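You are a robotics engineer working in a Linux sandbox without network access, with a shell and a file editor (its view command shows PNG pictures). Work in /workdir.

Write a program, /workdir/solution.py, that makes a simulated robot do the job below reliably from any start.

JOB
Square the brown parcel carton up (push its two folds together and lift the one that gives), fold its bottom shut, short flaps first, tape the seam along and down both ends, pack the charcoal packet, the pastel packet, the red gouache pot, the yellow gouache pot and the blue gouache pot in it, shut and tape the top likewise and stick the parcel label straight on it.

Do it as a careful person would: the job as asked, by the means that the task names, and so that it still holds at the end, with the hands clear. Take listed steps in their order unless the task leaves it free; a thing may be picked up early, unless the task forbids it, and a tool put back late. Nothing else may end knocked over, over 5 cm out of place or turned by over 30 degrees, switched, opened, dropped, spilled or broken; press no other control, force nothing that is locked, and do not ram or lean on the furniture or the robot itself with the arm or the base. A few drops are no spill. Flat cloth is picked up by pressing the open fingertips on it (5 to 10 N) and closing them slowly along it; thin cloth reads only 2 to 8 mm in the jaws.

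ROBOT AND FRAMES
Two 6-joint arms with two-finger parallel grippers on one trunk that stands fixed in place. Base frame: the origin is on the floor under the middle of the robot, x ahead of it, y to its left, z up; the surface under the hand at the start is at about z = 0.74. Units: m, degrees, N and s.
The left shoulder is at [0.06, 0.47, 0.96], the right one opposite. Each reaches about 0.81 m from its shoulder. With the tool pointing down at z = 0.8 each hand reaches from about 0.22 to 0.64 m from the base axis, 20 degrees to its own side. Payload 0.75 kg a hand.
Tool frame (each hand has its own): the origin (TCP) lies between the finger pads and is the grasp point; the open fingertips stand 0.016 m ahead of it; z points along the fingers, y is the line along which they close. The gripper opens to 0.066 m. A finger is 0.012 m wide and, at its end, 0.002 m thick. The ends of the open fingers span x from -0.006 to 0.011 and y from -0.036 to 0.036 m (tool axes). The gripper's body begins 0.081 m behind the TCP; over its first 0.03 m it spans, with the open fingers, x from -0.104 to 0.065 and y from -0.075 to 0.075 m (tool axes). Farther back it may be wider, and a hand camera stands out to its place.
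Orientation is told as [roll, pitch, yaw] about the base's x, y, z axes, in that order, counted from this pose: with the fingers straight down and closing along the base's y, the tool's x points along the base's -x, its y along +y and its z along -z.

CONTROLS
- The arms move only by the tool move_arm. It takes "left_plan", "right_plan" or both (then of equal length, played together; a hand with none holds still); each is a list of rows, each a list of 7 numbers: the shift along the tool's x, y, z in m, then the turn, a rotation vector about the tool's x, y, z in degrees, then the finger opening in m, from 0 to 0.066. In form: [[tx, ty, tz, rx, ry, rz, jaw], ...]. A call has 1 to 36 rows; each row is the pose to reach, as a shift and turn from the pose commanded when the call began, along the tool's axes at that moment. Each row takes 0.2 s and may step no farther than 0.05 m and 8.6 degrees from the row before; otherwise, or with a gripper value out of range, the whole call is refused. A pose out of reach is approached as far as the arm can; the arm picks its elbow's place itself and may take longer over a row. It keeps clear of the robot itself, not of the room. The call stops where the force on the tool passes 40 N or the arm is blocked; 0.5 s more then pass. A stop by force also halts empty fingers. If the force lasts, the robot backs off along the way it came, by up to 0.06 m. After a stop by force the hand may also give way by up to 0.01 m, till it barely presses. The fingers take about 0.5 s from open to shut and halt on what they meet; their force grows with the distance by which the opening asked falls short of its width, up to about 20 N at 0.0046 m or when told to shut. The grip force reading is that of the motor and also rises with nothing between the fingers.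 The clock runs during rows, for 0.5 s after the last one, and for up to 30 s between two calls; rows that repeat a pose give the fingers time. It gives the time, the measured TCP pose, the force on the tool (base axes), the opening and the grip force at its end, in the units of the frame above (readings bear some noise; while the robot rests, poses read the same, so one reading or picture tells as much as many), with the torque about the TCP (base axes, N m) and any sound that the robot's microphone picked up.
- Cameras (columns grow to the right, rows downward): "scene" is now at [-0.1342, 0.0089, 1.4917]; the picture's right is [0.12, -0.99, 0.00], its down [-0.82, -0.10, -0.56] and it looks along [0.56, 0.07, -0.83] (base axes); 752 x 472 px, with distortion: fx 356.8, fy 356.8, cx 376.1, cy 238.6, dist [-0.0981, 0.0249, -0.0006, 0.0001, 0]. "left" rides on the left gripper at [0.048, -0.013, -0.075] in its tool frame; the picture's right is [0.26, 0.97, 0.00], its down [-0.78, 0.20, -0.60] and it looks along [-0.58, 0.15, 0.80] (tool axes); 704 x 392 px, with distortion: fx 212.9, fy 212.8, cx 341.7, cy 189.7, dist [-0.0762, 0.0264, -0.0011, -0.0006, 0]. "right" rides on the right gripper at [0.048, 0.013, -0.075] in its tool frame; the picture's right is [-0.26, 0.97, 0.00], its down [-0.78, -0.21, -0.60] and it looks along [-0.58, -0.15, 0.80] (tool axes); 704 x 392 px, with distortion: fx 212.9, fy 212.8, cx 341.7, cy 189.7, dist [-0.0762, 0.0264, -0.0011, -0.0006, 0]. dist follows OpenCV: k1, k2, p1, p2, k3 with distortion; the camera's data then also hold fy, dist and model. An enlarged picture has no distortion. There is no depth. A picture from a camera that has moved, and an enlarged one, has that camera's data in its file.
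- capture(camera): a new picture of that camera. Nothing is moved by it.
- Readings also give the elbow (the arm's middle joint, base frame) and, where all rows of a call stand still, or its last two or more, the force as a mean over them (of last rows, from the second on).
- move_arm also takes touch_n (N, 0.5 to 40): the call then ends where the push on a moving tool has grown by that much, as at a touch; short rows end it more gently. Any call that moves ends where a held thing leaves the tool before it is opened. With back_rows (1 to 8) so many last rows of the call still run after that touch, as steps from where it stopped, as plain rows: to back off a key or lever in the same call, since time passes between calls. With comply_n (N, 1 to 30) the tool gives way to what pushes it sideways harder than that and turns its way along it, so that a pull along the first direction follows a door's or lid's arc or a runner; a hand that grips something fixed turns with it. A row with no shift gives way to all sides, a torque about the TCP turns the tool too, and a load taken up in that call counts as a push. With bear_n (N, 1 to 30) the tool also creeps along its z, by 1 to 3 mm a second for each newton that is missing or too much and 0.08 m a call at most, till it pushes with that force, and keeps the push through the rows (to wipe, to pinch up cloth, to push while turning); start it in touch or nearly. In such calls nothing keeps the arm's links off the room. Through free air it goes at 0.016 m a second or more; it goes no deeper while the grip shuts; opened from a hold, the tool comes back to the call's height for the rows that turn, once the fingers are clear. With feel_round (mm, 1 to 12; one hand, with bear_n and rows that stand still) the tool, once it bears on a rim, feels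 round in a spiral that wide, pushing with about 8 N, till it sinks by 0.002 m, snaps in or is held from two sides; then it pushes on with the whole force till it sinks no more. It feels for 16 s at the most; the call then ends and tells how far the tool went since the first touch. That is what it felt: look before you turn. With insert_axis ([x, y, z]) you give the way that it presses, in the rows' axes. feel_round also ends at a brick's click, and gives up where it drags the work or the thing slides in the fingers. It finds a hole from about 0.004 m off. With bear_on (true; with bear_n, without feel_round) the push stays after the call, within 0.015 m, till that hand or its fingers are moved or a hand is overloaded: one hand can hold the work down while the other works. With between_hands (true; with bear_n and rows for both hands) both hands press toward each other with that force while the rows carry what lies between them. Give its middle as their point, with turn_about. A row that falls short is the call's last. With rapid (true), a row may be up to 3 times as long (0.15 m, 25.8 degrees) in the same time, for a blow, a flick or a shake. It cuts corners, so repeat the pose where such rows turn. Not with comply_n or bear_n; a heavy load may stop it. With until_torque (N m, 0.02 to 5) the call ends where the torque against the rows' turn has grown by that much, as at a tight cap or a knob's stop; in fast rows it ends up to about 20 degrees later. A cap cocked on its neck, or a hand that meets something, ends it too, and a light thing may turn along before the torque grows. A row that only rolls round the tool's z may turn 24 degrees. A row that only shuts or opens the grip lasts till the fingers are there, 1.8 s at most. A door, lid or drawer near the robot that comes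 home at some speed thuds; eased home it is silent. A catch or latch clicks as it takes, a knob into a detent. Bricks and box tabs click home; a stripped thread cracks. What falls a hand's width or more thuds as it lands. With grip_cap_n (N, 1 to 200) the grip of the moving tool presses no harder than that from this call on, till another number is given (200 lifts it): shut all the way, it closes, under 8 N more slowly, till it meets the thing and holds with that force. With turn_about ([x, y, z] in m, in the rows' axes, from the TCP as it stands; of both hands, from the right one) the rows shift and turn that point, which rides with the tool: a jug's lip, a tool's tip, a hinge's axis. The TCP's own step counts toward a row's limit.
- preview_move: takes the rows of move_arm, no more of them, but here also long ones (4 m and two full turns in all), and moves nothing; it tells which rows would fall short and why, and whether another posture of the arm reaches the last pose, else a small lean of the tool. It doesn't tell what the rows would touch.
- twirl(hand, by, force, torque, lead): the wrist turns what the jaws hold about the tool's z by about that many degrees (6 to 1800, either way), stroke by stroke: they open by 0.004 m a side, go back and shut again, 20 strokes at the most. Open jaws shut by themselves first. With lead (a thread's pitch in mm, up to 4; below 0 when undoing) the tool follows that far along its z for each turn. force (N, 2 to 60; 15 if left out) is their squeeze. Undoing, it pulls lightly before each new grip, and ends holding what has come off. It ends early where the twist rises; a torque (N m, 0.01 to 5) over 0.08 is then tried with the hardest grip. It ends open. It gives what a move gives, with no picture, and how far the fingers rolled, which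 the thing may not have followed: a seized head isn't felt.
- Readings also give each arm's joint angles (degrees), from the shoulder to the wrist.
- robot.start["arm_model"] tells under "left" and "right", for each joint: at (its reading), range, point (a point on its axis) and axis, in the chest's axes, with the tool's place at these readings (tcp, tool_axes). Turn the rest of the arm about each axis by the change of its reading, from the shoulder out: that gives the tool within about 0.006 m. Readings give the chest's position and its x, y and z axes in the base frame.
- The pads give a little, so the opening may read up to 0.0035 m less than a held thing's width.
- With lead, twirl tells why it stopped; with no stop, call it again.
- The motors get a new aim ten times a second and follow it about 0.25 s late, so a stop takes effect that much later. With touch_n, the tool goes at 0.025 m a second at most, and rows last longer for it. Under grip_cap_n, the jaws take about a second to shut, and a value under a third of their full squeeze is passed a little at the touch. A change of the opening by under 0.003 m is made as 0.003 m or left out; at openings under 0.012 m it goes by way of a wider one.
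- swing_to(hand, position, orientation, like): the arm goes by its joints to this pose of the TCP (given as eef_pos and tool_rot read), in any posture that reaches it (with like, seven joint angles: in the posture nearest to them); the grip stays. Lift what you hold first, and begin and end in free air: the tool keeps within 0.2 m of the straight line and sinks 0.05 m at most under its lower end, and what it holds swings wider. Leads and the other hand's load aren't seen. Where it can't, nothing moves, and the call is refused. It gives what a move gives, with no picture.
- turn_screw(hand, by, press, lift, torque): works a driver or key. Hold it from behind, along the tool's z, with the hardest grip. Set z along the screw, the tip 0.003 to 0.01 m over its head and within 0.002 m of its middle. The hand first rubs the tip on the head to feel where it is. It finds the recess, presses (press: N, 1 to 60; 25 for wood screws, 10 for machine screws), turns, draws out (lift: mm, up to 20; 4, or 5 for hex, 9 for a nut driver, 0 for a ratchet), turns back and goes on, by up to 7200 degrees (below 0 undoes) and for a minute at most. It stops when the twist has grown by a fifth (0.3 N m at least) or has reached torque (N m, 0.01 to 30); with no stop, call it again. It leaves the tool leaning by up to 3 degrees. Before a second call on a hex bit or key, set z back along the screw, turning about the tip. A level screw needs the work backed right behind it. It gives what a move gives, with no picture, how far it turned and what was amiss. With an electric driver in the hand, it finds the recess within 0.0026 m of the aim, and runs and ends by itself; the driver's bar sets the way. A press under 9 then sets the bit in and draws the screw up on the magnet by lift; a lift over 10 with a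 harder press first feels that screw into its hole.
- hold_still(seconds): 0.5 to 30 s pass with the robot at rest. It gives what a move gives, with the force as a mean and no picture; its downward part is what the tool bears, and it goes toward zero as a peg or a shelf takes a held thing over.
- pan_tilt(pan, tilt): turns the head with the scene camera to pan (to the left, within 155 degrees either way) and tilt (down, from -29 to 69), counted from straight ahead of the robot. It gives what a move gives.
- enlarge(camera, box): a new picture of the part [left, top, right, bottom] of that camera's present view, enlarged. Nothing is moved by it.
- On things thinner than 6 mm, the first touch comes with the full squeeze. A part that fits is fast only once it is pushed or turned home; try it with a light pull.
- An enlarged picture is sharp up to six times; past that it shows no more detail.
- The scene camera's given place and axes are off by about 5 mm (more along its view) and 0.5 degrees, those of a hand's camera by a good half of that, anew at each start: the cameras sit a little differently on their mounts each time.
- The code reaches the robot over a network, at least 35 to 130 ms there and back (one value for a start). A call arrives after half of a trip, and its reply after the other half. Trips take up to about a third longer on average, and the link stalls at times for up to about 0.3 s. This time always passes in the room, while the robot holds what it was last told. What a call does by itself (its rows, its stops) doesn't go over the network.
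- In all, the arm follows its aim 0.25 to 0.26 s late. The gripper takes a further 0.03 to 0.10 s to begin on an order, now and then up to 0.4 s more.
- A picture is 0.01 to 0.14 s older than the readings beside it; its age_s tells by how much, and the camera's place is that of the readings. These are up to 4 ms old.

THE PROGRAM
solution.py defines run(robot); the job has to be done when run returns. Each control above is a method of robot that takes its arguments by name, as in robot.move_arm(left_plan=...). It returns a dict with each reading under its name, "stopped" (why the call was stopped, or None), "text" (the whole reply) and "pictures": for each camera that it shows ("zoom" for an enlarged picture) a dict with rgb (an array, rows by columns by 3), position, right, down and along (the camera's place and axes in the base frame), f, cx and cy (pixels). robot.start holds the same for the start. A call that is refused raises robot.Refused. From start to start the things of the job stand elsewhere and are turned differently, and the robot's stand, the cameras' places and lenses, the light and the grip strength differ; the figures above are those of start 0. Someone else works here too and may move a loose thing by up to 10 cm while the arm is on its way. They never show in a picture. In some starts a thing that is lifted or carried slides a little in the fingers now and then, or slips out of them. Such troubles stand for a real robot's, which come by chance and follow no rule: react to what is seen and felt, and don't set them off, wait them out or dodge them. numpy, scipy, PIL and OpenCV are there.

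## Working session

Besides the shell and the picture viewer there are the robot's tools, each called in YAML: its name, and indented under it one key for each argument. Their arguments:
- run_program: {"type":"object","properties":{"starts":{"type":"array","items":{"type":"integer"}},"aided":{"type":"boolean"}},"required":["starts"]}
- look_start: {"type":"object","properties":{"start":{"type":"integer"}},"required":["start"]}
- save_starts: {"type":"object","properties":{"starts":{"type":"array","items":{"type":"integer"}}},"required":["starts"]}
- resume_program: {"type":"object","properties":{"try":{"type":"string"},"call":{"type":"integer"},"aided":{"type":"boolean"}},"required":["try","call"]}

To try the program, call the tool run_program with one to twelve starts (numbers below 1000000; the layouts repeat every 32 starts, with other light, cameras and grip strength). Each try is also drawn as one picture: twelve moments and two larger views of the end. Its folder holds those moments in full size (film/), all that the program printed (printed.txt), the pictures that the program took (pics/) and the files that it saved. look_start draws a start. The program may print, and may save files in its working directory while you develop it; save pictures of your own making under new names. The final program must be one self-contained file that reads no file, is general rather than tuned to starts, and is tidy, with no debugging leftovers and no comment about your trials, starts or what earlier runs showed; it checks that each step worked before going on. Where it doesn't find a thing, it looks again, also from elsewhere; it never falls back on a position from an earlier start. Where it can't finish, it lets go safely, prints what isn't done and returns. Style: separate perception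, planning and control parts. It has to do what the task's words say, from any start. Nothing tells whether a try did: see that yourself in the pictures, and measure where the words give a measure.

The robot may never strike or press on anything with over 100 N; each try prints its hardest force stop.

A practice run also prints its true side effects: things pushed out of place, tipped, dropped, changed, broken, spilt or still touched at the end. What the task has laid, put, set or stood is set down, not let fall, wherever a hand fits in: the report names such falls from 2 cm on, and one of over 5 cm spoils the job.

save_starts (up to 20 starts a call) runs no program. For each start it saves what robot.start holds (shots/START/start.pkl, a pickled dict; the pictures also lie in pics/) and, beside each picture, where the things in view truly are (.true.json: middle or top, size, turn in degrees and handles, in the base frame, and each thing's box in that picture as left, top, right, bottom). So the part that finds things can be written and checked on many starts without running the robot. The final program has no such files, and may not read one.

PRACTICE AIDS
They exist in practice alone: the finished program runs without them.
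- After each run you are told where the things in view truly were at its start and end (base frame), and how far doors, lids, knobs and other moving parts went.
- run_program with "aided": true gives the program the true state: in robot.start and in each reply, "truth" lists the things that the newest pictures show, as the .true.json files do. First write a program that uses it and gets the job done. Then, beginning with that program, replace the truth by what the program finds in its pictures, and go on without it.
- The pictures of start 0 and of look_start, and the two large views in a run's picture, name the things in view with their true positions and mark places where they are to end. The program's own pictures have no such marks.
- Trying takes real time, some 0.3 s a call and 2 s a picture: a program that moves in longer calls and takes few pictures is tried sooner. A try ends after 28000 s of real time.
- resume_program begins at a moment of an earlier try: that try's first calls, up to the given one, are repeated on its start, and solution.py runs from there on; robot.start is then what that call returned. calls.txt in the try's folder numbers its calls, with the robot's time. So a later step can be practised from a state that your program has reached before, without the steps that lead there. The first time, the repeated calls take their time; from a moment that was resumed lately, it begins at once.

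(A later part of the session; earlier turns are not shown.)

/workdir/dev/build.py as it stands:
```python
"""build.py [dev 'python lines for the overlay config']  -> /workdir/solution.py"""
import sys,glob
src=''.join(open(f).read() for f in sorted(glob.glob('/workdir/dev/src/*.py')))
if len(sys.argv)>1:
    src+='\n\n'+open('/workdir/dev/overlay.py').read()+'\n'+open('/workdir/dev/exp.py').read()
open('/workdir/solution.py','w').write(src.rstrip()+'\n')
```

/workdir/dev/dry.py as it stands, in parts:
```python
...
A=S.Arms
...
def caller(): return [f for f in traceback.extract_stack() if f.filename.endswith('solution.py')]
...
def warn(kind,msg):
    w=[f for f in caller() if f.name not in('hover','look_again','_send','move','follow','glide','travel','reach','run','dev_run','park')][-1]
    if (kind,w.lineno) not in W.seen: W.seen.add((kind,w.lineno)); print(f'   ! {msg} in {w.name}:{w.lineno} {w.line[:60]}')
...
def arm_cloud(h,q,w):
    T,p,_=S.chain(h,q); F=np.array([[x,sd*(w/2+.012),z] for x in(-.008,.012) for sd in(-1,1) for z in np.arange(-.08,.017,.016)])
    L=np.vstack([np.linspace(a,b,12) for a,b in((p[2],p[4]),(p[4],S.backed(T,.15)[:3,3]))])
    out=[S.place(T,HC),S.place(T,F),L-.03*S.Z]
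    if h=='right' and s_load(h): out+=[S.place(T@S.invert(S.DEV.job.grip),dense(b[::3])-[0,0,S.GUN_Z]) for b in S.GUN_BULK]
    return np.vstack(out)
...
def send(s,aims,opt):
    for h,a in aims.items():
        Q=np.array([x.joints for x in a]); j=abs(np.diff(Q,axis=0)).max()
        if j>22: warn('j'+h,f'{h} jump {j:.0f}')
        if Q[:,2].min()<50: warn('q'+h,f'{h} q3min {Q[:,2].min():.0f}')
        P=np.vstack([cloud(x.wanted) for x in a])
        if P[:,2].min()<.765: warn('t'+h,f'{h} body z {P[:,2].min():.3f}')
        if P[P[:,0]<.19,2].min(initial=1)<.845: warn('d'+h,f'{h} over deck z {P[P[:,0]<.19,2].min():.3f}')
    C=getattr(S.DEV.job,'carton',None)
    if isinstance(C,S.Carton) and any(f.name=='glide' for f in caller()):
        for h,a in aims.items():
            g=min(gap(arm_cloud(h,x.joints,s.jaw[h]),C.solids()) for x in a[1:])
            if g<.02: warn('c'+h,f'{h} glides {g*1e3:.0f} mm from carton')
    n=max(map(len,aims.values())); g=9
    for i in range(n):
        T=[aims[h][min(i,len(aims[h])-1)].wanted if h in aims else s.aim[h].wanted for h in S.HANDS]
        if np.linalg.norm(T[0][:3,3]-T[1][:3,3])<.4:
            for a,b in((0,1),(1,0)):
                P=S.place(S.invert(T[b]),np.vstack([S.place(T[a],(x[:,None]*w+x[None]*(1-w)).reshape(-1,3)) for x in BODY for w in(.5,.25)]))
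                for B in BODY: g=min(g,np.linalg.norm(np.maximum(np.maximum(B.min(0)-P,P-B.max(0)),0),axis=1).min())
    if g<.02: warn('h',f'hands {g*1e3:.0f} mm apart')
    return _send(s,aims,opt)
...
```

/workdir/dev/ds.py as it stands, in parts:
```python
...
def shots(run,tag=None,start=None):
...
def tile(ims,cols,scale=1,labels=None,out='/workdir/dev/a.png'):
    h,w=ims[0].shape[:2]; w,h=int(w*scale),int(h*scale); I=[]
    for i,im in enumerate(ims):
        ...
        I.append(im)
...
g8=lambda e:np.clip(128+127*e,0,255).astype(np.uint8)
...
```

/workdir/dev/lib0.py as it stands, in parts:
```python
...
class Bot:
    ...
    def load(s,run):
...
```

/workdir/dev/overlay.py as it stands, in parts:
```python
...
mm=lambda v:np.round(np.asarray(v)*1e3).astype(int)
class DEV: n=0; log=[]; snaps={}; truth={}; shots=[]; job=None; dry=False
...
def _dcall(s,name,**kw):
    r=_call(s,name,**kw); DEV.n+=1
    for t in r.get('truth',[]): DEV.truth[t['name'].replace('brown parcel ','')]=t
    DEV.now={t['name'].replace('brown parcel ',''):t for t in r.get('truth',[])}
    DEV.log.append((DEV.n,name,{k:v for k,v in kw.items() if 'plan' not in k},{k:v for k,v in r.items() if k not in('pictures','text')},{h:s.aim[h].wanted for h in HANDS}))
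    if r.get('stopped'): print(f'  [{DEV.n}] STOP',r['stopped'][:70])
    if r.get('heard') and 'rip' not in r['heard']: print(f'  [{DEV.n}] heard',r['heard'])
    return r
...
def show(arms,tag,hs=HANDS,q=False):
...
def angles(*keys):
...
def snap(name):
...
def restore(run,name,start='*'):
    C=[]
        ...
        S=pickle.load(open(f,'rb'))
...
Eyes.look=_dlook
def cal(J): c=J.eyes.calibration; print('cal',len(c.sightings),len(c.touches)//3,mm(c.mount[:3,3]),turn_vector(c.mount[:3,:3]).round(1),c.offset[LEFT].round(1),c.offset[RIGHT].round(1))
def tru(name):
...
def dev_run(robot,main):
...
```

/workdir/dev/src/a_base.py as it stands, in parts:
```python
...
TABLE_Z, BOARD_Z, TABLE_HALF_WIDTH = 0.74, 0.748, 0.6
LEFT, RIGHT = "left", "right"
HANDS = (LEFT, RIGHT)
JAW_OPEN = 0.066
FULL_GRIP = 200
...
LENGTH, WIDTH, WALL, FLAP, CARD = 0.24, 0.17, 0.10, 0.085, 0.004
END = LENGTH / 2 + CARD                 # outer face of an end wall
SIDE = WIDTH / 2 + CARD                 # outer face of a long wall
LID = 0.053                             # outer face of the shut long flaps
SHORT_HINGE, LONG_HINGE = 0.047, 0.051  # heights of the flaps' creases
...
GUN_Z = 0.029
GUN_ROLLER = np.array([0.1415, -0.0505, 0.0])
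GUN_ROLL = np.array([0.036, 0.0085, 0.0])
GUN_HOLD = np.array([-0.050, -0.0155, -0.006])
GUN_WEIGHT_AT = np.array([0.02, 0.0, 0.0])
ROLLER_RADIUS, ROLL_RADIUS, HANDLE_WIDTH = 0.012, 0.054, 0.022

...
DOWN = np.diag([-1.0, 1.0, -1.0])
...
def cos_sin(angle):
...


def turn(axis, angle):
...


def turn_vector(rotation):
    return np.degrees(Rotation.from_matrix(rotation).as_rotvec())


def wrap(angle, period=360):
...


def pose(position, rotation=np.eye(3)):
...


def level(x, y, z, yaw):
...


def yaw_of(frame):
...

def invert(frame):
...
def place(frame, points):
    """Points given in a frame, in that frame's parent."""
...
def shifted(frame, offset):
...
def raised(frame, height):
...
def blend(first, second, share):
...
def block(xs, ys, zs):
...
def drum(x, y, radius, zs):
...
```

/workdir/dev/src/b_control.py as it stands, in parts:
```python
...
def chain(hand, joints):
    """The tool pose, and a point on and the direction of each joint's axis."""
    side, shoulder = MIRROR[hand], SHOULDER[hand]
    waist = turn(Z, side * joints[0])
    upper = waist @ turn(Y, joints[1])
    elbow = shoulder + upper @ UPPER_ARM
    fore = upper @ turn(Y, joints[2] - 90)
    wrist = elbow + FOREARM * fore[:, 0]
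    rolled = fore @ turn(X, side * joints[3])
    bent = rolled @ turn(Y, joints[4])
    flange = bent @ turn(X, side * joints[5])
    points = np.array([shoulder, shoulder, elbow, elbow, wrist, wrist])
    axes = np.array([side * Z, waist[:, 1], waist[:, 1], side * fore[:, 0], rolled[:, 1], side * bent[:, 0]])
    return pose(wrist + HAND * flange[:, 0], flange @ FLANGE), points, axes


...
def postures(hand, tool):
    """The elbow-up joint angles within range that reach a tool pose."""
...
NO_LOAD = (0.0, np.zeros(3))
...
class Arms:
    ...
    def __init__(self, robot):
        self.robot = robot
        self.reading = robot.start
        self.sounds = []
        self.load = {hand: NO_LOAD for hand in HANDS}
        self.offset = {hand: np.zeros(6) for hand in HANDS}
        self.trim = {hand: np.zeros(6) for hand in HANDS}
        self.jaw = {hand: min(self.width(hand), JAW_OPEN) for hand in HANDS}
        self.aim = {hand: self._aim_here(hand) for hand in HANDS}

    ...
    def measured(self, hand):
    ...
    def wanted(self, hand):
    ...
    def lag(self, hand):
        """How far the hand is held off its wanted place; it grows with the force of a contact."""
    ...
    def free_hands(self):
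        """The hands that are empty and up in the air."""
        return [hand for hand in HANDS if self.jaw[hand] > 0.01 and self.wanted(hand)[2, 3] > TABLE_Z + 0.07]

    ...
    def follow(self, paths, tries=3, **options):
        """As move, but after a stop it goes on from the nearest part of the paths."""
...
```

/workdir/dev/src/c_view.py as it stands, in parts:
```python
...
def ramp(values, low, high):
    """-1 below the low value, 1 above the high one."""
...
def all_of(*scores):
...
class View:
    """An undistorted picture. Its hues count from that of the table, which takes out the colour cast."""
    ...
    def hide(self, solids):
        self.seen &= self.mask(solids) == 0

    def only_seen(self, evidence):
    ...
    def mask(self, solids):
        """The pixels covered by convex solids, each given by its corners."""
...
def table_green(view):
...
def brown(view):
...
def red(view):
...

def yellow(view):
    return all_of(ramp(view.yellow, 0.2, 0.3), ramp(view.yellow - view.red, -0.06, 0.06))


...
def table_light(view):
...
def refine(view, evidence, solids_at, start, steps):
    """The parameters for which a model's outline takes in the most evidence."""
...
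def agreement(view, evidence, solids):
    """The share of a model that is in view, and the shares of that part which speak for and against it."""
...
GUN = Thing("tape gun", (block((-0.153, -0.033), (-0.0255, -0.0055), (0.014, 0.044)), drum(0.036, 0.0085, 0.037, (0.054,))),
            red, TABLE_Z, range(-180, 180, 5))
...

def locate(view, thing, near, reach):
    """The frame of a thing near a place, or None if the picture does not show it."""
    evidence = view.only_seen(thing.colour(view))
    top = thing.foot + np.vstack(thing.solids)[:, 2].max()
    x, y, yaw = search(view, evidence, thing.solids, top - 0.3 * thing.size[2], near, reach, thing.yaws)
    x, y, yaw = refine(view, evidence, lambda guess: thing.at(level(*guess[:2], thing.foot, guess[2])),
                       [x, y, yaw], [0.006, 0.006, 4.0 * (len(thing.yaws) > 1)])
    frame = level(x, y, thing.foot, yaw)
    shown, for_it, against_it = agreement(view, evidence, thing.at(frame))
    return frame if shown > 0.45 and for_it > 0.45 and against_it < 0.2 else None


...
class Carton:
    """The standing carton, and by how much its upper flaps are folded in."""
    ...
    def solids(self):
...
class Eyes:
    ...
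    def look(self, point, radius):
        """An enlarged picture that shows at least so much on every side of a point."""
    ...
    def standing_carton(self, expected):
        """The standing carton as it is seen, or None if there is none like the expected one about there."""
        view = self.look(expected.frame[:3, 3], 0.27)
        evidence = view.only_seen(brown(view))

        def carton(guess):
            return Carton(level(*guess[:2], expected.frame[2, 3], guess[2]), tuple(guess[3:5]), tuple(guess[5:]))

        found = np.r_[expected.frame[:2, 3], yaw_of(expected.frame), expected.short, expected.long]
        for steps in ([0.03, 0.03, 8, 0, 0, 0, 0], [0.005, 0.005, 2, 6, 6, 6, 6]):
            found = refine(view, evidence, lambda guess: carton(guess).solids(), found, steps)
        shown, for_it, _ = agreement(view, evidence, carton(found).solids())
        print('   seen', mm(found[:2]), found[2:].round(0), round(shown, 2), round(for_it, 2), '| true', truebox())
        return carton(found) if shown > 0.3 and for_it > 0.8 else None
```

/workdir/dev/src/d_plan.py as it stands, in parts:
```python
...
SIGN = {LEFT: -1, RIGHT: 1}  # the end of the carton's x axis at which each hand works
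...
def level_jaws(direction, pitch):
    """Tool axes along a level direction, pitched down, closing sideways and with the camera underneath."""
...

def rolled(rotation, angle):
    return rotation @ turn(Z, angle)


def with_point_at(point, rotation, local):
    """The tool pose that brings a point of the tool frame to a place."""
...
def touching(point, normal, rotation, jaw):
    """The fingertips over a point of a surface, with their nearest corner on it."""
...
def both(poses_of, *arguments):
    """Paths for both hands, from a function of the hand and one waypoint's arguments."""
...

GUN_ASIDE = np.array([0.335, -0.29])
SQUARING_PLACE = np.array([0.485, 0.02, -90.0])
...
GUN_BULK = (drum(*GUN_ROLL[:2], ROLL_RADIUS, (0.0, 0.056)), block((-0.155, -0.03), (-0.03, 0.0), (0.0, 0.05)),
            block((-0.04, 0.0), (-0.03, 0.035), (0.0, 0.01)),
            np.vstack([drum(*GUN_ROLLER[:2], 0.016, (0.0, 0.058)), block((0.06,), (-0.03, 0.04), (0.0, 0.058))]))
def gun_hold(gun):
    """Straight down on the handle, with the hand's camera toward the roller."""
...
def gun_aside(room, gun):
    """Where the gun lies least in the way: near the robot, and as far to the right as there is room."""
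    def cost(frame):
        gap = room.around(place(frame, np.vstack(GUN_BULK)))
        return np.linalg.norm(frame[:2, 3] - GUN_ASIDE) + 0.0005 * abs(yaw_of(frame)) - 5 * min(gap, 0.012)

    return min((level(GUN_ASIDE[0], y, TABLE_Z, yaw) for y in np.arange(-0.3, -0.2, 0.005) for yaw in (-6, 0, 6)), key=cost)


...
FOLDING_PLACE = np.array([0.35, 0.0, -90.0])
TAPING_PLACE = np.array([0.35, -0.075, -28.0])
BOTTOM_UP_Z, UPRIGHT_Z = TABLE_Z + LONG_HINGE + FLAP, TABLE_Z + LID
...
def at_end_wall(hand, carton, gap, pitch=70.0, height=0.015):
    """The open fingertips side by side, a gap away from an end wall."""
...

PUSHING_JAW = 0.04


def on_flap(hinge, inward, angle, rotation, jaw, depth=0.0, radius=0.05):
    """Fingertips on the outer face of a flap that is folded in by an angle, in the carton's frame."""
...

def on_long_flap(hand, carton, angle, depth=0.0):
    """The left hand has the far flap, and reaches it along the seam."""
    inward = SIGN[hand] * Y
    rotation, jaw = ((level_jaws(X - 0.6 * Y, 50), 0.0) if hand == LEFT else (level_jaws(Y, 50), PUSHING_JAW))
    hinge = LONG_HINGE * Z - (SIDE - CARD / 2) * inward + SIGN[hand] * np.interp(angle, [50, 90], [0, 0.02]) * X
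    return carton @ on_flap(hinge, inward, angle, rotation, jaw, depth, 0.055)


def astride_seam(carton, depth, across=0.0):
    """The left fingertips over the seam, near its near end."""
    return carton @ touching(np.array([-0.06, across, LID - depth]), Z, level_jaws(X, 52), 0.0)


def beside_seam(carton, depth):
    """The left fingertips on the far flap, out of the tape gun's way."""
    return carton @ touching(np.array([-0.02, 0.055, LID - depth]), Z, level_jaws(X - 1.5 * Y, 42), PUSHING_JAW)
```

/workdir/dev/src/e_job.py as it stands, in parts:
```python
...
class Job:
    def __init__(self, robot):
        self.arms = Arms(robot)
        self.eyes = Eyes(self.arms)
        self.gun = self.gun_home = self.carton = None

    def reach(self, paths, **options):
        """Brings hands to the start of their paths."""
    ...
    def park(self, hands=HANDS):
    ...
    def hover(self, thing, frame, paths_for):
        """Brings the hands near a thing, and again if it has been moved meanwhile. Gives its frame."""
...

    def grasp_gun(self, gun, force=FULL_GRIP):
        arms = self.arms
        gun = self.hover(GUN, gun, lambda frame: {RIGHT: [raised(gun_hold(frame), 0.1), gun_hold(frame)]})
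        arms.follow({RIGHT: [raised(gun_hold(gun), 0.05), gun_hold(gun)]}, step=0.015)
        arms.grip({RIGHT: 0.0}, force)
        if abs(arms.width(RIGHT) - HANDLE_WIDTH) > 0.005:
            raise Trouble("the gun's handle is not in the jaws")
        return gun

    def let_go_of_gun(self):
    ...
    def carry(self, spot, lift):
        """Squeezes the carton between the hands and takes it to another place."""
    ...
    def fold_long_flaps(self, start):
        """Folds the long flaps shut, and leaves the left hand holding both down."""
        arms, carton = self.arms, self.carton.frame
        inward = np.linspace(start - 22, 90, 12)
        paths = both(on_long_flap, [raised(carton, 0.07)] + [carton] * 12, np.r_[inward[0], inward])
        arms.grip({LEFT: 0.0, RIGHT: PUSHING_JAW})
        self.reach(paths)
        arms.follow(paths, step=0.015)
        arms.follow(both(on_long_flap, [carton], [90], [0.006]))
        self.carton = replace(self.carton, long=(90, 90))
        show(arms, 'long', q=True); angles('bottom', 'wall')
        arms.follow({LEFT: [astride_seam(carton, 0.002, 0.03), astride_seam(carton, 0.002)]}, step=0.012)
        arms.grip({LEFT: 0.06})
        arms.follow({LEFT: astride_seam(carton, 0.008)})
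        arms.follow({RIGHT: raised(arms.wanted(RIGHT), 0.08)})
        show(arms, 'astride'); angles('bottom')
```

View /workdir/dev/a.png

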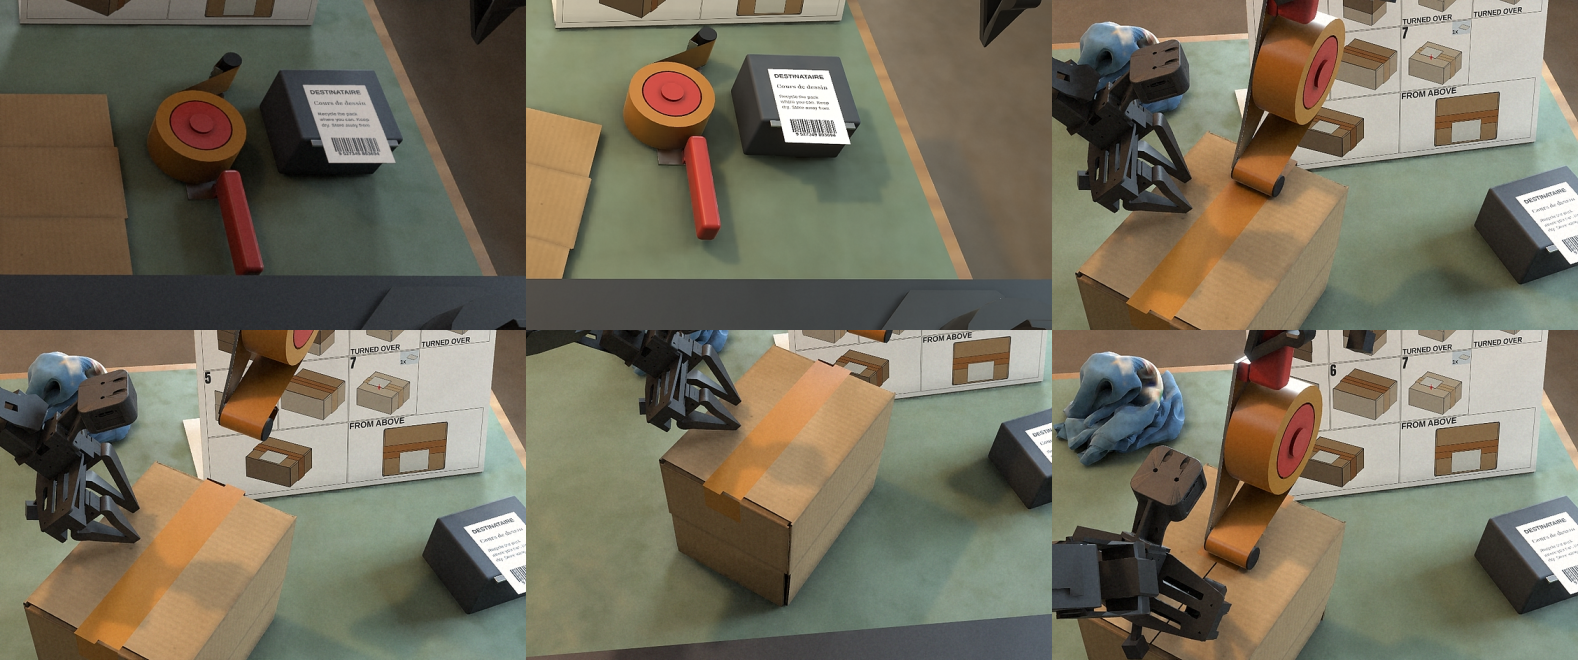

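```bash
cd /workdir && sed -n 138,158p dev/lib1.py; cd dev; python3 - <<'E'
from ds import *
s=shots(42,'gun',[5])[0]; print([t for n,t in s['now'].items() if 'gun' in n or 'tape' in n])
import json
f='/workdir/runs/037_start3/pics/130_zoom'; 
fs=sorted(glob.glob('/workdir/runs/041_start3/pics/*zoom*.png'))[-3:]+sorted(glob.glob('/workdir/runs/037_start3/pics/*zoom*.png'))[-1:]
ims=[]
for f in fs[1:]:
    c=json.load(open(f[:-3]+'json')); c['rgb']=cv2.imread(f)[:,:,::-1]; v=View(c)
    ims+=[np.dstack([g8((v.red-.45)/.45)]*3),np.dstack([g8((v.yellow-.6)/.6)]*3)]
    if f==fs[2]:
        for n,p in dict(tape=(380,130),tape2=(400,70),card=(450,130),card2=(300,170),wall=(240,290),walltape=(290,245),side=(450,240),table=(100,300)).items(): print(n,v.red[p[1],p[0]].round(2),v.yellow[p[1],p[0]].round(2),v.light[p[1],p[0]].round(2))
tile(ims,2,.6)
E
```

```text
def touch(P,n,R,jaw):
    """fingertips' middle over P, nearest fingertip corner on the plane (P, outward normal n)"""
    C=np.array([[x,y,0] for x in(-.0085,.0085) for y in(-jaw/2-.003,jaw/2+.003)])@R.T
    return tip(P-n*(C@n).min(),R)
def onflap(H,d,phi,r,R,jaw,deep=0):
    c,s=cs(phi); n=s*Z-c*d; return touch(H+r*(s*d+c*Z)+(.002-deep)*n,n,R,jaw)
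def gunfit(b):
    t=b.truth()['red tape gun']; M=b.meas('right'); G=M@inv(gunH(50)); c=np.array(t['centre']); h=np.array(t['handles'][0])
    R=Rot.align_vectors([h-c,G[:3,1]],[[-.094,-.016,0],Y],weights=[np.inf,1])[0].as_matrix()
    return pose(c,R)
def roller(b): return (gunfit(b)@[.1415,-.0505,0,1])[:3]
def useG(P,d,psi,GH): return use(P,d,psi,0)@inv(gunH(0))@GH
def box(b):
    T=b.truth(); t=T['carton']; u=np.array([*cs(t['yaw']),0]); f=np.array(t['centre'])
    if 'carton back wall' in T: c=(f+T['carton back wall']['centre'])/2
    else: c=np.r_[T['carton inside top']['centre'][:2],f[2]]
    u=u if u[0]-u[1]>0 else -u
    return c,u,np.cross(Z,u)
def rep(b,tag):
    cc,uu,aa=box(b); r=roller(b)-cc-.053*Z; F=gunfit(b); e=b.meas('right')[:3,3]-b.want['right'][:3,3]; mm=lambda r:(np.array([r@uu,r@aa,r[2]])*1e3).round().astype(int)
    print(b.n,tag,'roller',mm(r),'h',round(np.degrees(np.arctan2(-F[2,0],F[:3,0]@uu))),'e',mm(e),'box',(cc*1e3).round().astype(int),round(yawof(uu)),'q3',round(b.q('right')[2]),b.last.get('heard',''),'S' if b.last['stopped'] else '')
[{'name': 'red tape gun', 'centre': [0.418, -0.254, 0.769], 'size': [0.307, 0.125, 0.058], 'yaw': -2.0, 'tilt': 0, 'foot_top_z': [0.74, 0.798], 'handles': [[0.324, -0.268, 0.769]]}]
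tape 0.36 0.5 4.98
tape2 0.31 0.34 5.08
card 0.24 0.36 4.97
card2 0.31 0.55 4.68
wall 0.23 0.44 4.09
walltape 0.41 0.86 3.94
side 0.1 0.22 4.84
table -0.0 0.24 4.82
```

View /workdir/dev/a.png

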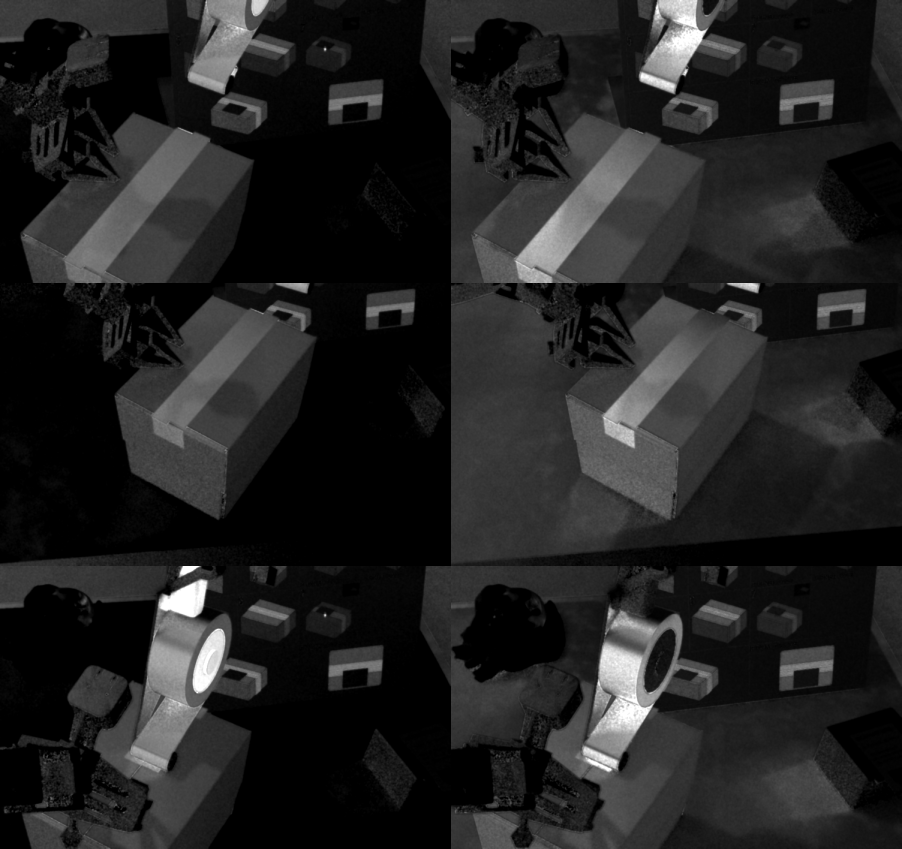

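```bash
cd /workdir && python3 - <<'E'
p='dev/src/d_plan.py'; s=open(p).read()
i=s.index('def on_long_flap'); j=s.index('def beside_seam')
s=s[:i]+'''def on_long_flap(hand, carton, angle, depth=0.0):
    """The left hand has the far flap and reaches it along the seam, so that it can go on to hold both."""
    inward = SIGN[hand] * Y
    hinge = LONG_HINGE * Z - (SIDE - CARD / 2) * inward + SIGN[hand] * np.interp(angle, [50, 90], [0, 0.025]) * X
    if hand == RIGHT:
        return carton @ on_flap(hinge, inward, angle, level_jaws(Y, 50), PUSHING_JAW, depth, 0.058)
    return carton @ on_flap(hinge, inward, angle, HOLDING_AXES, HOLDING_JAW, depth, np.interp(angle, [30, 90], [0.062, 0.044]))


def astride_seam(carton, depth):
    """The left fingertips on both long flaps, toward their near end."""
    return carton @ touching(np.array([-0.055, 0.0, LID - depth]), Z, HOLDING_AXES, HOLDING_JAW)


'''+s[j:]
s=s.replace("PUSHING_JAW = 0.04\n","PUSHING_JAW, HOLDING_JAW = 0.04, 0.052\nHOLDING_AXES = level_jaws(X - 0.35 * Y, 50)\n")
s=s.replace("level_jaws(X - 1.5 * Y, 42), PUSHING_JAW)","level_jaws(X - 1.5 * Y, 42), HOLDING_JAW)").replace("[-0.02, 0.055, LID - depth]","[-0.02, 0.06, LID - depth]")
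s+='''

# Taping -------------------------------------------------------------------------------

ROLLER = GUN_ROLLER + GUN_Z * Z
GUN_HANG = 50

# Each waypoint: the roller's place along the seam, its height over the lid, and the rise of the handle.
OVER_FAR_END = [(0.15, 0.03, 112)]
UP_FAR_WALL = [(0.162, 0.0, 118), (0.16, -0.058, 120), (0.122, -0.058, 120), (0.122, -0.01, 115), (0.122, 0.013, 110)]
ALONG_FAR_HALF = [(0.12, 0.003, 108), (0.09, 0.003, 102), (0.03, 0.003, 95)]
ALONG_NEAR_HALF = [(-0.04, 0.003, 65), (-0.11, 0.003, 38), (-0.135, 0.005, 35)]
DOWN_NEAR_WALL = [(-0.147, 0.002, 35), (-0.145, -0.012, 35), (-0.122, -0.015, 35), (-0.122, -0.055, 35)]
CUTTING = [(-0.126, -0.055, 55), (-0.155, -0.04, 58), (-0.155, 0.04, 62)]


def gun_on(carton, along, height, rise):
    cos, sin = cos_sin(rise)
    handle = sin * Z - cos * X
    rotation = np.column_stack([-handle, np.cross(Y, handle), -Y])
    return carton @ with_point_at(np.array([along, 0.0, LID + height]), rotation, ROLLER)


def gun_grip(hang, slide=(0.0, 0.0), twist=0.0):
    """The hand's pose in the gun's frame, after the gun has swung down in the jaws by an angle."""
    point = GUN_HOLD + [slide[0], 0.0, GUN_Z + slide[1]]
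    return pose(point, turn(Z, twist) @ turn(Y, -hang) @ rolled(DOWN, 180))


def gun_tipped(gun, hang):
    """The gun with its handle raised and its roller's end still on the table."""
    toe = pose(GUN_ROLLER + ROLLER_RADIUS * X)
    return gun @ toe @ pose(np.zeros(3), turn(Y, hang)) @ invert(toe)


def swung(first, second, count=8):
    """Gun poses from one to the other, with the roller on a straight line."""
    middle = pose(ROLLER)
    return [blend(first @ middle, second @ middle, share) @ invert(middle) for share in np.linspace(0, 1, count + 1)[1:]]
'''
open(p,'w').write(s)
E
cat > dev/t2.py <<'E'
from ds import *
BODY=[block((-.03,.03),(-.075,.075),(-.16,-.081)),block((-.104,0),(-.025,.025),(-.12,-.081)),block((0,.065),(-.02,.02),(-.11,-.07))]
dense=lambda B:np.vstack([(B[:,None]*w+B[None]*(1-w)).reshape(-1,3) for w in(.5,.25)])
HC=np.vstack([dense(b) for b in BODY]); GC=np.vstack([GUN_BULK[0],dense(GUN_BULK[1]),GUN_BULK[3]]); G=gun_grip(50,(0,-.004))
def q3(h,T):
    p=postures(h,T); return p[0][2] if p else 0
def deck(P): return np.hypot(np.maximum(P[:,0]-.187,0),np.maximum(P[:,2]-.833,0)).min()
gunP=place(level(.335,-.285,.74,6),np.vstack(GUN_BULK))
for z in(BOTTOM_UP_Z,UPRIGHT_Z):
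    R=[]
    for x in np.arange(.33,.421,.01):
      for y in np.arange(-.12,-.01,.015):
        for yaw in(-20,-28,-36,-44,-52):
            c=level(x,y,z,yaw); Gs=[gun_on(c,*w) for w in OVER_FAR_END+UP_FAR_WALL+ALONG_FAR_HALF+ALONG_NEAR_HALF+DOWN_NEAR_WALL+CUTTING]
            qs=[q3(RIGHT,g@G) for g in Gs]; a=min(qs)
            if a<40: continue
            l=min(q3(LEFT,T) for T in(on_long_flap(LEFT,c,90),astride_seam(c,0),beside_seam(c,0),at_end_wall(LEFT,c,0))); r=q3(RIGHT,at_end_wall(RIGHT,c,0))
            d=min(min(deck(place(g,GC)),deck(place(g@G,HC))) for g in Gs[-7:]); dc=min(deck(Carton(c).solids()[0][:]*[1,1,0]),1)
            L=place(invert(c),gunP); gg=np.hypot(np.maximum(abs(L[:,0])-END,0),np.maximum(abs(L[:,1])-SIDE,0)).min()
            R.append((min(a-55,l-50,r-45,(d-.008)*1e3,(gg-.02)*1e3,(dc-.008)*1e3),round(x,3),round(y,3),yaw,round(a),int(np.argmin(qs)),round(l),round(r),round(d*1e3),round(gg*1e3),round(dc*1e3)))
    for r in sorted(R)[::-1][:6]: print(z,np.round(r,3))
E
cd dev; python3 t2.py
```

```text
0.876 [-13.221   0.36   -0.075 -36.     42.      1.     88.     58.     49.     12.     20.   ]
0.876 [-13.63    0.35   -0.075 -36.     41.     12.     90.     62.     44.      6.     10.   ]
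0.876 [-20.     0.41  -0.12 -44.    42.    12.    53.    59.    94.     0.    72.  ]
0.876 [-20.     0.4   -0.12 -44.    42.    12.    56.    63.    86.     0.    62.  ]
0.876 [-20.     0.39  -0.12 -44.    41.    12.    60.    67.    77.     0.    52.  ]
0.876 [-20.     0.38  -0.12 -44.    41.    12.    63.    70.    69.     0.    42.  ]
0.793 [ -2.865   0.37   -0.075 -36.     55.      1.     90.     61.     19.     17.     30.   ]
0.793 [ -5.133   0.38   -0.075 -36.     50.      1.     88.     57.     25.     23.     40.   ]
0.793 [ -6.062   0.37   -0.06  -36.     49.     12.     93.     57.     19.     30.     30.   ]
0.793 [ -6.632   0.38   -0.06  -36.     48.      1.     91.     53.     25.     35.     40.   ]
0.793 [ -7.053   0.36   -0.06  -36.     48.     12.     95.     61.     16.     24.     20.   ]
0.793 [ -7.37    0.42   -0.105 -44.     48.     12.     60.     59.     60.     13.     82.   ]
```

```bash
cd /workdir && python3 - <<'E'
p='dev/src/d_plan.py'; s=open(p).read()
i=s.index('OVER_FAR_END ='); j=s.index('def gun_on')
s=s[:i]+'''OVER_FAR_END = [(0.12, 0.035, 100)]
UP_FAR_WALL = [(0.15, 0.01, 108), (0.152, -0.055, 117), (0.122, -0.055, 117), (0.122, -0.01, 115), (0.122, 0.013, 110)]
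ALONG_FAR_HALF = [(0.12, 0.003, 108), (0.09, 0.003, 102), (0.03, 0.003, 95)]
ALONG_NEAR_HALF = [(-0.04, 0.003, 70), (-0.11, 0.003, 52), (-0.135, 0.005, 48)]
DOWN_NEAR_WALL = [(-0.147, 0.002, 45), (-0.145, -0.014, 40), (-0.122, -0.016, 35), (-0.122, -0.055, 35)]
CUTTING = [(-0.126, -0.055, 55), (-0.155, -0.04, 60), (-0.15, 0.035, 75)]


'''+s[j:]
open(p,'w').write(s)
E
cd dev; sed -i 's/np.arange(-.12,-.01,.015)/np.arange(-.1,-.03,.01)/; s/(-20,-28,-36,-44,-52)/(-28,-32,-36,-40,-44)/' t2.py; python3 t2.py
```

```text
0.876 [ -6.91   0.37  -0.08 -36.    49.     1.    85.    56.    54.    13.    30.  ]
0.876 [ -7.067   0.37   -0.07  -36.     48.      1.     87.     53.     54.     21.     30.   ]
0.876 [ -7.246   0.36   -0.07  -36.     48.     12.     89.     57.     49.     16.     20.   ]
0.876 [ -7.321   0.34   -0.05  -32.     49.     12.     96.     54.     36.     33.      1.   ]
0.876 [ -7.321   0.34   -0.06  -32.     50.      1.     93.     57.     36.     23.      1.   ]
0.876 [ -7.321   0.34   -0.07  -32.     52.      1.     90.     59.     36.     14.      1.   ]
0.793 [  6.307   0.38   -0.07  -36.     61.      2.     89.     56.     25.     27.     40.   ]
0.793 [  4.119   0.36   -0.07  -32.     60.      2.     94.     58.     13.     24.     21.   ]
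0.793 [  3.825   0.36   -0.06  -32.     59.      2.     96.     55.     13.     33.     21.   ]
0.793 [  2.795   0.41   -0.09  -40.     60.      2.     73.     54.     51.     23.     71.   ]
0.793 [  2.699   0.39   -0.08  -36.     58.      2.     84.     54.     31.     25.     50.   ]
0.793 [  2.676   0.36   -0.05  -32.     58.      2.     99.     52.     13.     41.     21.   ]
```

```bash
cd /workdir && python3 - <<'E'
p='dev/src/d_plan.py'; s=open(p).read()
s=s.replace("TAPING_PLACE = np.array([0.35, -0.075, -28.0])","TAPING_PLACE = np.array([0.365, -0.066, -35.0])")
i=s.index('def gun_grip'); j=s.index('def gun_tipped')
grip=s[i:j]; s=s[:i]+s[j:]
s=s.replace("ROLLER = GUN_ROLLER + GUN_Z * Z\nGUN_HANG = 50\n\n","")
s=s.replace('''def gun_tipped(gun, hang):
    """The gun with its handle raised and its roller's end still on the table."""''','''def gun_tipped(gun, hang):
    """The gun with its handle raised, and its roller's end still on the table."""''')
open(p,'w').write(s)

p='dev/src/a_base.py'; s=open(p).read()
s=s.replace("GUN_WEIGHT_AT = np.array([0.02, 0.0, 0.0])\n","GUN_MASS, GUN_WEIGHT_AT = 0.4, np.array([0.02, 0.0, GUN_Z])\nGUN_HANG = 50  # the gun swings down by this angle in a light grip, till its handle rests on the hand\n")
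s=s.replace("GUN_ROLL = np","ROLLER = GUN_ROLLER + [0.0, 0.0, GUN_Z]\nGUN_ROLL = np")
open(p,'w').write(s)

p='dev/src/b_control.py'; s=open(p).read()
s=s.replace('''        self.sounds = []
''','''        self.sounds = []
        self.busy = set()
''')
s=s.replace('''        """The hands that are empty and up in the air."""
        return [hand for hand in HANDS if self.jaw[hand] > 0.01 and self.wanted(hand)[2, 3] > TABLE_Z + 0.07]''','''        """The hands that hold nothing and are up in the air."""
        return [hand for hand in HANDS if hand not in self.busy and self.wanted(hand)[2, 3] > TABLE_Z + 0.07]''')
open(p,'w').write(s)

p='dev/src/c_view.py'; s=open(p).read()
s=s.replace('''        self.seen &= self.mask(solids) == 0
''','''        """Sets aside what these dark solids may cover."""
        coloured = (np.maximum.reduce([brown(self), red(self), orange(self)]) > 0.5) | (
            (table_green(self) > 0.5) & (self.light > table_light(self) - 0.3))
        self.seen &= (self.mask(solids) == 0) | coloured
''')
s=s.replace('''def yellow(view):''','''def orange(view):
    return all_of(ramp(view.red + view.yellow, 0.75, 0.95), ramp(view.yellow, 0.2, 0.3))


def yellow(view):''')
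s=s.replace('''def locate(view''','''GUN_COLOURED = (GUN.solids[0], drum(*GUN_ROLL[:2], ROLL_RADIUS, (0.006, 0.054)),
                np.vstack([drum(*GUN_ROLLER[:2], ROLLER_RADIUS + 0.001, (0.006, 0.054)), block((0.075,), (0.045,), (0.006, 0.054))]))


def gun_grip(hang=GUN_HANG, along=0.0, across=-0.004, twist=0.0):
    """The hand's pose in the gun's frame, with the gun swung down in the jaws."""
    return pose(GUN_HOLD + [along, 0.0, GUN_Z + across], turn(Z, twist) @ turn(Y, -hang) @ rolled(DOWN, 180))


def locate(view''')
s+='''
    def held_gun(self):
        """The right hand's pose in the frame of the gun that it holds, or None if it is not seen there."""
        tool = self.arms.measured(RIGHT)
        view = self.look(place(tool @ invert(gun_grip()), GUN_ROLL + 0.02 * X), 0.17)
        evidence = view.only_seen(np.maximum(red(view), orange(view)))

        def solids(guess):
            return [place(tool @ invert(gun_grip(*guess)), corners) for corners in GUN_COLOURED]

        found = refine(view, evidence, solids, [GUN_HANG, 0.0, -0.004, 0.0], [5, 0.008, 0.005, 3])
        shown, for_it, _ = agreement(view, evidence, solids(found))
        print('   gun', round(found[0]), mm(found[1:3]), round(found[3]), round(shown, 2), round(for_it, 2), 'roller err', rollererr(tool @ invert(gun_grip(*found))))
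        return gun_grip(*found) if shown > 0.5 and for_it > 0.6 else None
'''
s=s.replace("shown > 0.3 and for_it > 0.8 else","shown > 0.3 and for_it > 0.7 else")
open(p,'w').write(s)

# rolled() belongs to geometry now
p='dev/src/d_plan.py'; s=open(p).read()
r='''def rolled(rotation, angle):
    return rotation @ turn(Z, angle)


'''
s=s.replace(r,''); open(p,'w').write(s)
p='dev/src/a_base.py'; s=open(p).read(); s=s.replace('def turn_vector',r+'def turn_vector'); open(p,'w').write(s)
p='dev/src/b_control.py'; s=open(p).read(); s=s.replace('rolled = fore @','twisted = fore @').replace('bent = rolled @','bent = twisted @').replace('rolled[:, 1]','twisted[:, 1]'); open(p,'w').write(s)

p='dev/src/e_job.py'; s=open(p).read()
s=s.replace("self.gun = self.gun_home = self.carton = None","self.gun = self.gun_home = self.grip = self.carton = None")
s=s.replace('''    def grasp_gun(self, gun, force=FULL_GRIP):
        arms = self.arms
        gun = self.hover(GUN, gun, lambda frame: {RIGHT: [raised(gun_hold(frame), 0.1), gun_hold(frame)]})
''','''    def grasp_gun(self, gun, force=FULL_GRIP, later=()):
        """Takes the lying gun by its handle, in a posture that also suits later poses."""
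        arms = self.arms
        arms.grip({RIGHT: JAW_OPEN})
        gun = self.hover(GUN, gun, lambda frame: {RIGHT: [raised(gun_hold(frame), 0.1), gun_hold(frame), *later]})
''')
i=s.index("        arms.grip({LEFT: 0.0, RIGHT: PUSHING_JAW})")
s=s[:i]+'''        arms.grip({LEFT: HOLDING_JAW, RIGHT: PUSHING_JAW})
        self.reach(paths)
        arms.follow(paths, step=0.015)
        arms.follow(both(on_long_flap, [carton], [90], [0.014]), step=0.005, hold=10)
        self.carton = replace(self.carton, long=(90, 90))
        show(arms, 'long'); angles('bottom', 'wall')
        arms.follow({LEFT: [on_long_flap(LEFT, carton, 90, 0.008), astride_seam(carton, 0.008), astride_seam(carton, 0.016)]},
                    step=0.012)
        arms.busy.add(LEFT)
        arms.follow({RIGHT: raised(on_long_flap(RIGHT, carton, 90), 0.06)})
        show(arms, 'astride'); angles('bottom')

    # Taping ---------------------------------------------------------------------------

    def take_gun(self):
        """Lifts the gun in a light grip, so that it swings down onto its rest, and then grips it hard."""
        arms, carton = self.arms, self.carton.frame
        strokes = OVER_FAR_END + UP_FAR_WALL + ALONG_FAR_HALF + ALONG_NEAR_HALF + DOWN_NEAR_WALL
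        gun = self.grasp_gun(self.gun, 15, [gun_on(carton, *waypoint) @ gun_grip() for waypoint in strokes])
        arms.busy.add(RIGHT)
        self.grip = gun_grip()
        arms.load[RIGHT] = (GUN_MASS, place(invert(self.grip), GUN_WEIGHT_AT))
        arms.follow({RIGHT: shifted(gun_hold(gun), [0.0, -0.015, 0.19])}, step=0.015, hold=3)
        arms.grip({RIGHT: 0.0}, FULL_GRIP)
        show(arms, 'lifted', [RIGHT], True)
        hanging = arms.wanted(RIGHT) @ invert(self.grip)
        beyond = shifted(gun_on(carton, 0.16, 0.02, 108), -0.08 * carton[:3, 1])
        self.move_gun([raised(hanging, 0.07)] + swung(raised(hanging, 0.07), beyond) + [gun_on(carton, *OVER_FAR_END[0])])

    def move_gun(self, frames, **options):
        self.arms.follow({RIGHT: [frame @ self.grip for frame in frames]}, **options)

    def stroke(self, waypoints):
        """Rolls the gun along waypoints. Gives how often tape was heard coming off the roll."""
        before = self.arms.sounds.count("rip")
        for waypoint in waypoints:
            self.move_gun([gun_on(self.carton.frame, *waypoint)], step=0.007, angle=3)
            gunrep(self, waypoint)
        return self.arms.sounds.count("rip") - before

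    def tape(self):
        arms, carton = self.arms, self.carton.frame
        self.grip = self.eyes.held_gun()
        self.stroke(UP_FAR_WALL + ALONG_FAR_HALF)
        arms.follow({LEFT: [raised(astride_seam(carton, 0.0), 0.02), beside_seam(carton, -0.02), beside_seam(carton, 0.016)]},
                    step=0.015)
        self.stroke(ALONG_NEAR_HALF + DOWN_NEAR_WALL + CUTTING)
        self.move_gun([gun_on(carton, 0.0, 0.04, 90), gun_on(carton, *OVER_FAR_END[0])])

    def put_gun_down(self, place_for_it):
        """Stands the gun on its roller's end and lowers the handle, in a light grip that lets it swing back."""
        arms, carton = self.arms, self.carton.frame
        tipped = gun_tipped(place_for_it, GUN_HANG)
        beyond = shifted(gun_on(carton, 0.16, 0.02, 108), -0.08 * carton[:3, 1])
        self.move_gun([beyond] + swung(beyond, raised(tipped, 0.12)) + [raised(tipped, 0.015)])
        self.move_gun([tipped], step=0.005)
        show(arms, 'toe', [RIGHT], True); print(tru('red tape gun'))
        arms.grip({RIGHT: 0.0}, 12)
        arms.load[RIGHT] = NO_LOAD
        upright = (tipped @ self.grip)[:3, :3]
        arms.follow({RIGHT: [pose((gun_tipped(place_for_it, hang) @ self.grip)[:3, 3], upright)
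                             for hang in np.linspace(GUN_HANG, 0, 11)]}, step=0.012)
        show(arms, 'flat', [RIGHT]); print(tru('red tape gun'))
        self.grip, self.gun = None, place_for_it
        arms.busy.discard(RIGHT)
        self.let_go_of_gun()
'''
open(p,'w').write(s)

p='dev/overlay.py'; s=open(p).read()
s=s.replace("def cal(J)",'''def truegun(like):
    t=DEV.now.get('red tape gun')
    if DEV.dry or not t: return None
    c=np.array(t['centre']); R=Rotation.align_vectors([np.array(t['handles'][0])-c,like[:3,1]],[[-.094,-.0165,0],Y],weights=[np.inf,1])[0].as_matrix()
    return pose(c-GUN_Z*R[:,2],R)
def rollererr(G):
    T=truegun(G); return None if T is None else mm(place(invert(G),place(T,ROLLER))-ROLLER)
def trueframe(like):
    T=DEV.now; t=T.get('carton inside')
    if not t: return like
    return level(*t['top'][:2],like[2,3],yaw_of(like)+wrap(t['yaw']-yaw_of(like),180))
def gunrep(J,w):
    if DEV.dry: return
    C=trueframe(J.carton.frame); T=truegun(J.arms.measured(RIGHT)@invert(J.grip)); L=invert(C)@T if T is not None else np.eye(4); r=DEV.log[-1][3]
    print(DEV.n,*mm(w[:2]),w[2],'>',mm(place(L,ROLLER)-LID*Z),round(np.degrees(np.arctan2(-L[2,0],L[0,0]))),'e',mm(J.arms.lag(RIGHT)@C[:3,:3]),'box',mm(C[:2,3]),round(yaw_of(C)),r.get('heard') or '')
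def cal(J)''')
s=s.replace("    if r.get('heard') and 'rip' not in r['heard']: print","    if r.get('heard') and 'rip' not in r['heard'] and 'snap' not in r['heard']: print")
open(p,'w').write(s)
p='dev/dry.py'; s=open(p).read()
s=s.replace("dense(b[::3])-[0,0,S.GUN_Z]","dense(b[::3])").replace("f.name not in('hover',","f.name not in('move_gun','stroke','hover',")
s=s.replace("any(f.name=='glide' for f in caller())","any(f.name=='glide' or f.name=='move_gun' and not any(g.name=='stroke' for g in caller()) for f in caller())")
open(p,'w').write(s)
E
cat > dev/exp.py <<'E'
def main(robot):
    J=restore(47,'short'); A=J.arms; A.busy=set(); J.grip=None
    J.park(); J.carton=J.eyes.standing_carton(J.carton)
    J.carry(TAPING_PLACE,.008); snap('carried')
    J.park(); J.carton=J.eyes.standing_carton(J.carton)
    J.fold_long_flaps(0); snap('long')
    J.park([RIGHT]); J.carton=J.eyes.standing_carton(J.carton)
    J.take_gun(); snap('gun')
    J.tape(); snap('taped'); J.eyes.held_gun()
    J.put_gun_down(J.gun); snap('down'); print(tru('red tape gun'))
    A.follow({LEFT:beside_seam(J.carton.frame,-.06)}); A.busy.clear(); J.park(); J.carton=J.eyes.standing_carton(J.carton); angles()
def run(robot): dev_run(robot,main)
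E
python3 dev/build.py dev && python3 dev/dry.py
```

```text
   ! right q3min 44 in carry:1381 arms.follow({hand: down_to_end_wall(hand, goal)[::-1] for ha
== carried @121 t=286.8
   ! left glides 15 mm from carton in main:1565 J.park(); J.carton=J.eyes.standing_carton(J.carton)
== long @131 t=286.8
   ! right over deck z 0.844 in grasp_gun:1272 arms.follow({RIGHT: [raised(gun_hold(gun), 0.05), gun_hold(g
   ! right over deck z 0.844 in grip:422 self.move({}, jaws=jaws, hold=3 if force is None else 7, **o
   ! right over deck z 0.844 in take_gun:1426 arms.follow({RIGHT: shifted(gun_hold(gun), [0.0, -0.015, 0.1
   ! right glides 17 mm from carton in take_gun:1431 self.move_gun([raised(hanging, 0.07)] + swung(raised(hanging
== gun @142 t=286.8
   ! right q3min 47 in tape:1447 self.stroke(UP_FAR_WALL + ALONG_FAR_HALF)
   ! right q3min 49 in tape:1450 self.stroke(ALONG_NEAR_HALF + DOWN_NEAR_WALL + CUTTING)
   ! right glides 19 mm from carton in tape:1451 self.move_gun([gun_on(carton, 0.0, 0.04, 90), gun_on(carton,
== taped @163 t=286.8
   ! right q3min 43 in put_gun_down:1458 self.move_gun([beyond] + swung(beyond, raised(tipped, 0.12))
   ! right glides 4 mm from carton in put_gun_down:1458 self.move_gun([beyond] + swung(beyond, raised(tipped, 0.12))
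   ! right glides 4 mm from carton in put_gun_down:1459 self.move_gun([tipped], step=0.005)
   ! right over deck z 0.840 in put_gun_down:1464 arms.follow({RIGHT: [pose((gun_tipped(place_for_it, hang) @ 
   ! right over deck z 0.840 in let_go_of_gun:1280 self.arms.follow({RIGHT: raised(self.arms.wanted(RIGHT), 0.1
== down @171 t=286.8
 t 169
```

```bash
cd /workdir && python3 - <<'E'
p='dev/src/d_plan.py'; s=open(p).read()
s=s.replace("GUN_ASIDE = np.array([0.335, -0.29])","GUN_ASIDE = np.array([0.345, -0.295])").replace("np.arange(-0.3, -0.2, 0.005)","np.arange(-0.295, -0.2, 0.005)")
i=s.index('def gun_tipped'); j=s.index('def swung')
s=s[:i]+'''def laying_down(gun, grip):
    """Hand poses from where the hanging gun's roller meets the table, to where the gun lies as given."""
    start = gun @ pose(np.zeros(3), turn(Y, 36)) @ grip
    lowest = place(start @ invert(grip), np.vstack(GUN_BULK))[:, 2].min()
    start = pose(np.r_[gun_hold(gun)[:2, 3], start[2, 3] + TABLE_Z - lowest], start[:3, :3])
    return [start, pose(place(gun, grip[:3, 3]), gun_hold(gun)[:3, :3])]


def beyond_carton(carton):
    """A gun pose on the way between its resting place and the far end of the seam."""
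    return shifted(gun_on(carton, 0.15, 0.02, 105), -0.1 * carton[:3, 1])


'''+s[j:]
open(p,'w').write(s)
p='dev/src/e_job.py'; s=open(p).read()
s=s.replace('''        beyond = shifted(gun_on(carton, 0.16, 0.02, 108), -0.08 * carton[:3, 1])
        self.move_gun([raised(hanging, 0.07)] + swung(raised(hanging, 0.07), beyond) + [gun_on(carton, *OVER_FAR_END[0])])''','''        high = shifted(hanging, [0.0, -0.03, 0.08])
        self.move_gun([high] + swung(high, beyond_carton(carton)) + [gun_on(carton, *OVER_FAR_END[0])])''')
i=s.index('    def put_gun_down'); j=s.index("        show(arms, 'flat', [RIGHT])")
s=s[:i]+'''    def put_gun_down(self, place_for_it):
        """Stands the gun on its roller and lowers the handle, in a light grip that lets it swing back."""
        arms, beyond = self.arms, beyond_carton(self.carton.frame)
        touching_down, lying_flat = laying_down(place_for_it, self.grip)
        high = shifted(touching_down @ invert(self.grip), [0.0, -0.03, 0.11])
        self.move_gun([beyond] + swung(beyond, high))
        arms.follow({RIGHT: [shifted(touching_down, [0.0, -0.01, 0.05]), raised(touching_down, 0.01)]})
        arms.follow({RIGHT: raised(touching_down, -0.004)}, step=0.005)
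        show(arms, 'toe', [RIGHT], True); print(tru('red tape gun'))
        arms.grip({RIGHT: 0.0}, 12)
        arms.load[RIGHT] = NO_LOAD
        arms.follow({RIGHT: lying_flat}, step=0.012)
'''+s[j:]
open(p,'w').write(s)
E
python3 dev/build.py dev && python3 dev/dry.py | grep -v deck
```

```text
   ! right q3min 44 in carry:1388 arms.follow({hand: down_to_end_wall(hand, goal)[::-1] for ha
== carried @121 t=286.8
   ! left glides 15 mm from carton in main:1571 J.park(); J.carton=J.eyes.standing_carton(J.carton)
== long @131 t=286.8
   ! right glides 15 mm from carton in take_gun:1438 self.move_gun([high] + swung(high, beyond_carton(carton)) + 
== gun @142 t=286.8
   ! right q3min 47 in tape:1454 self.stroke(UP_FAR_WALL + ALONG_FAR_HALF)
   ! right q3min 49 in tape:1457 self.stroke(ALONG_NEAR_HALF + DOWN_NEAR_WALL + CUTTING)
   ! right glides 19 mm from carton in tape:1458 self.move_gun([gun_on(carton, 0.0, 0.04, 90), gun_on(carton,
== taped @163 t=286.8
   ! right glides 15 mm from carton in put_gun_down:1465 self.move_gun([beyond] + swung(beyond, high))
== down @172 t=286.8
 t 168
```

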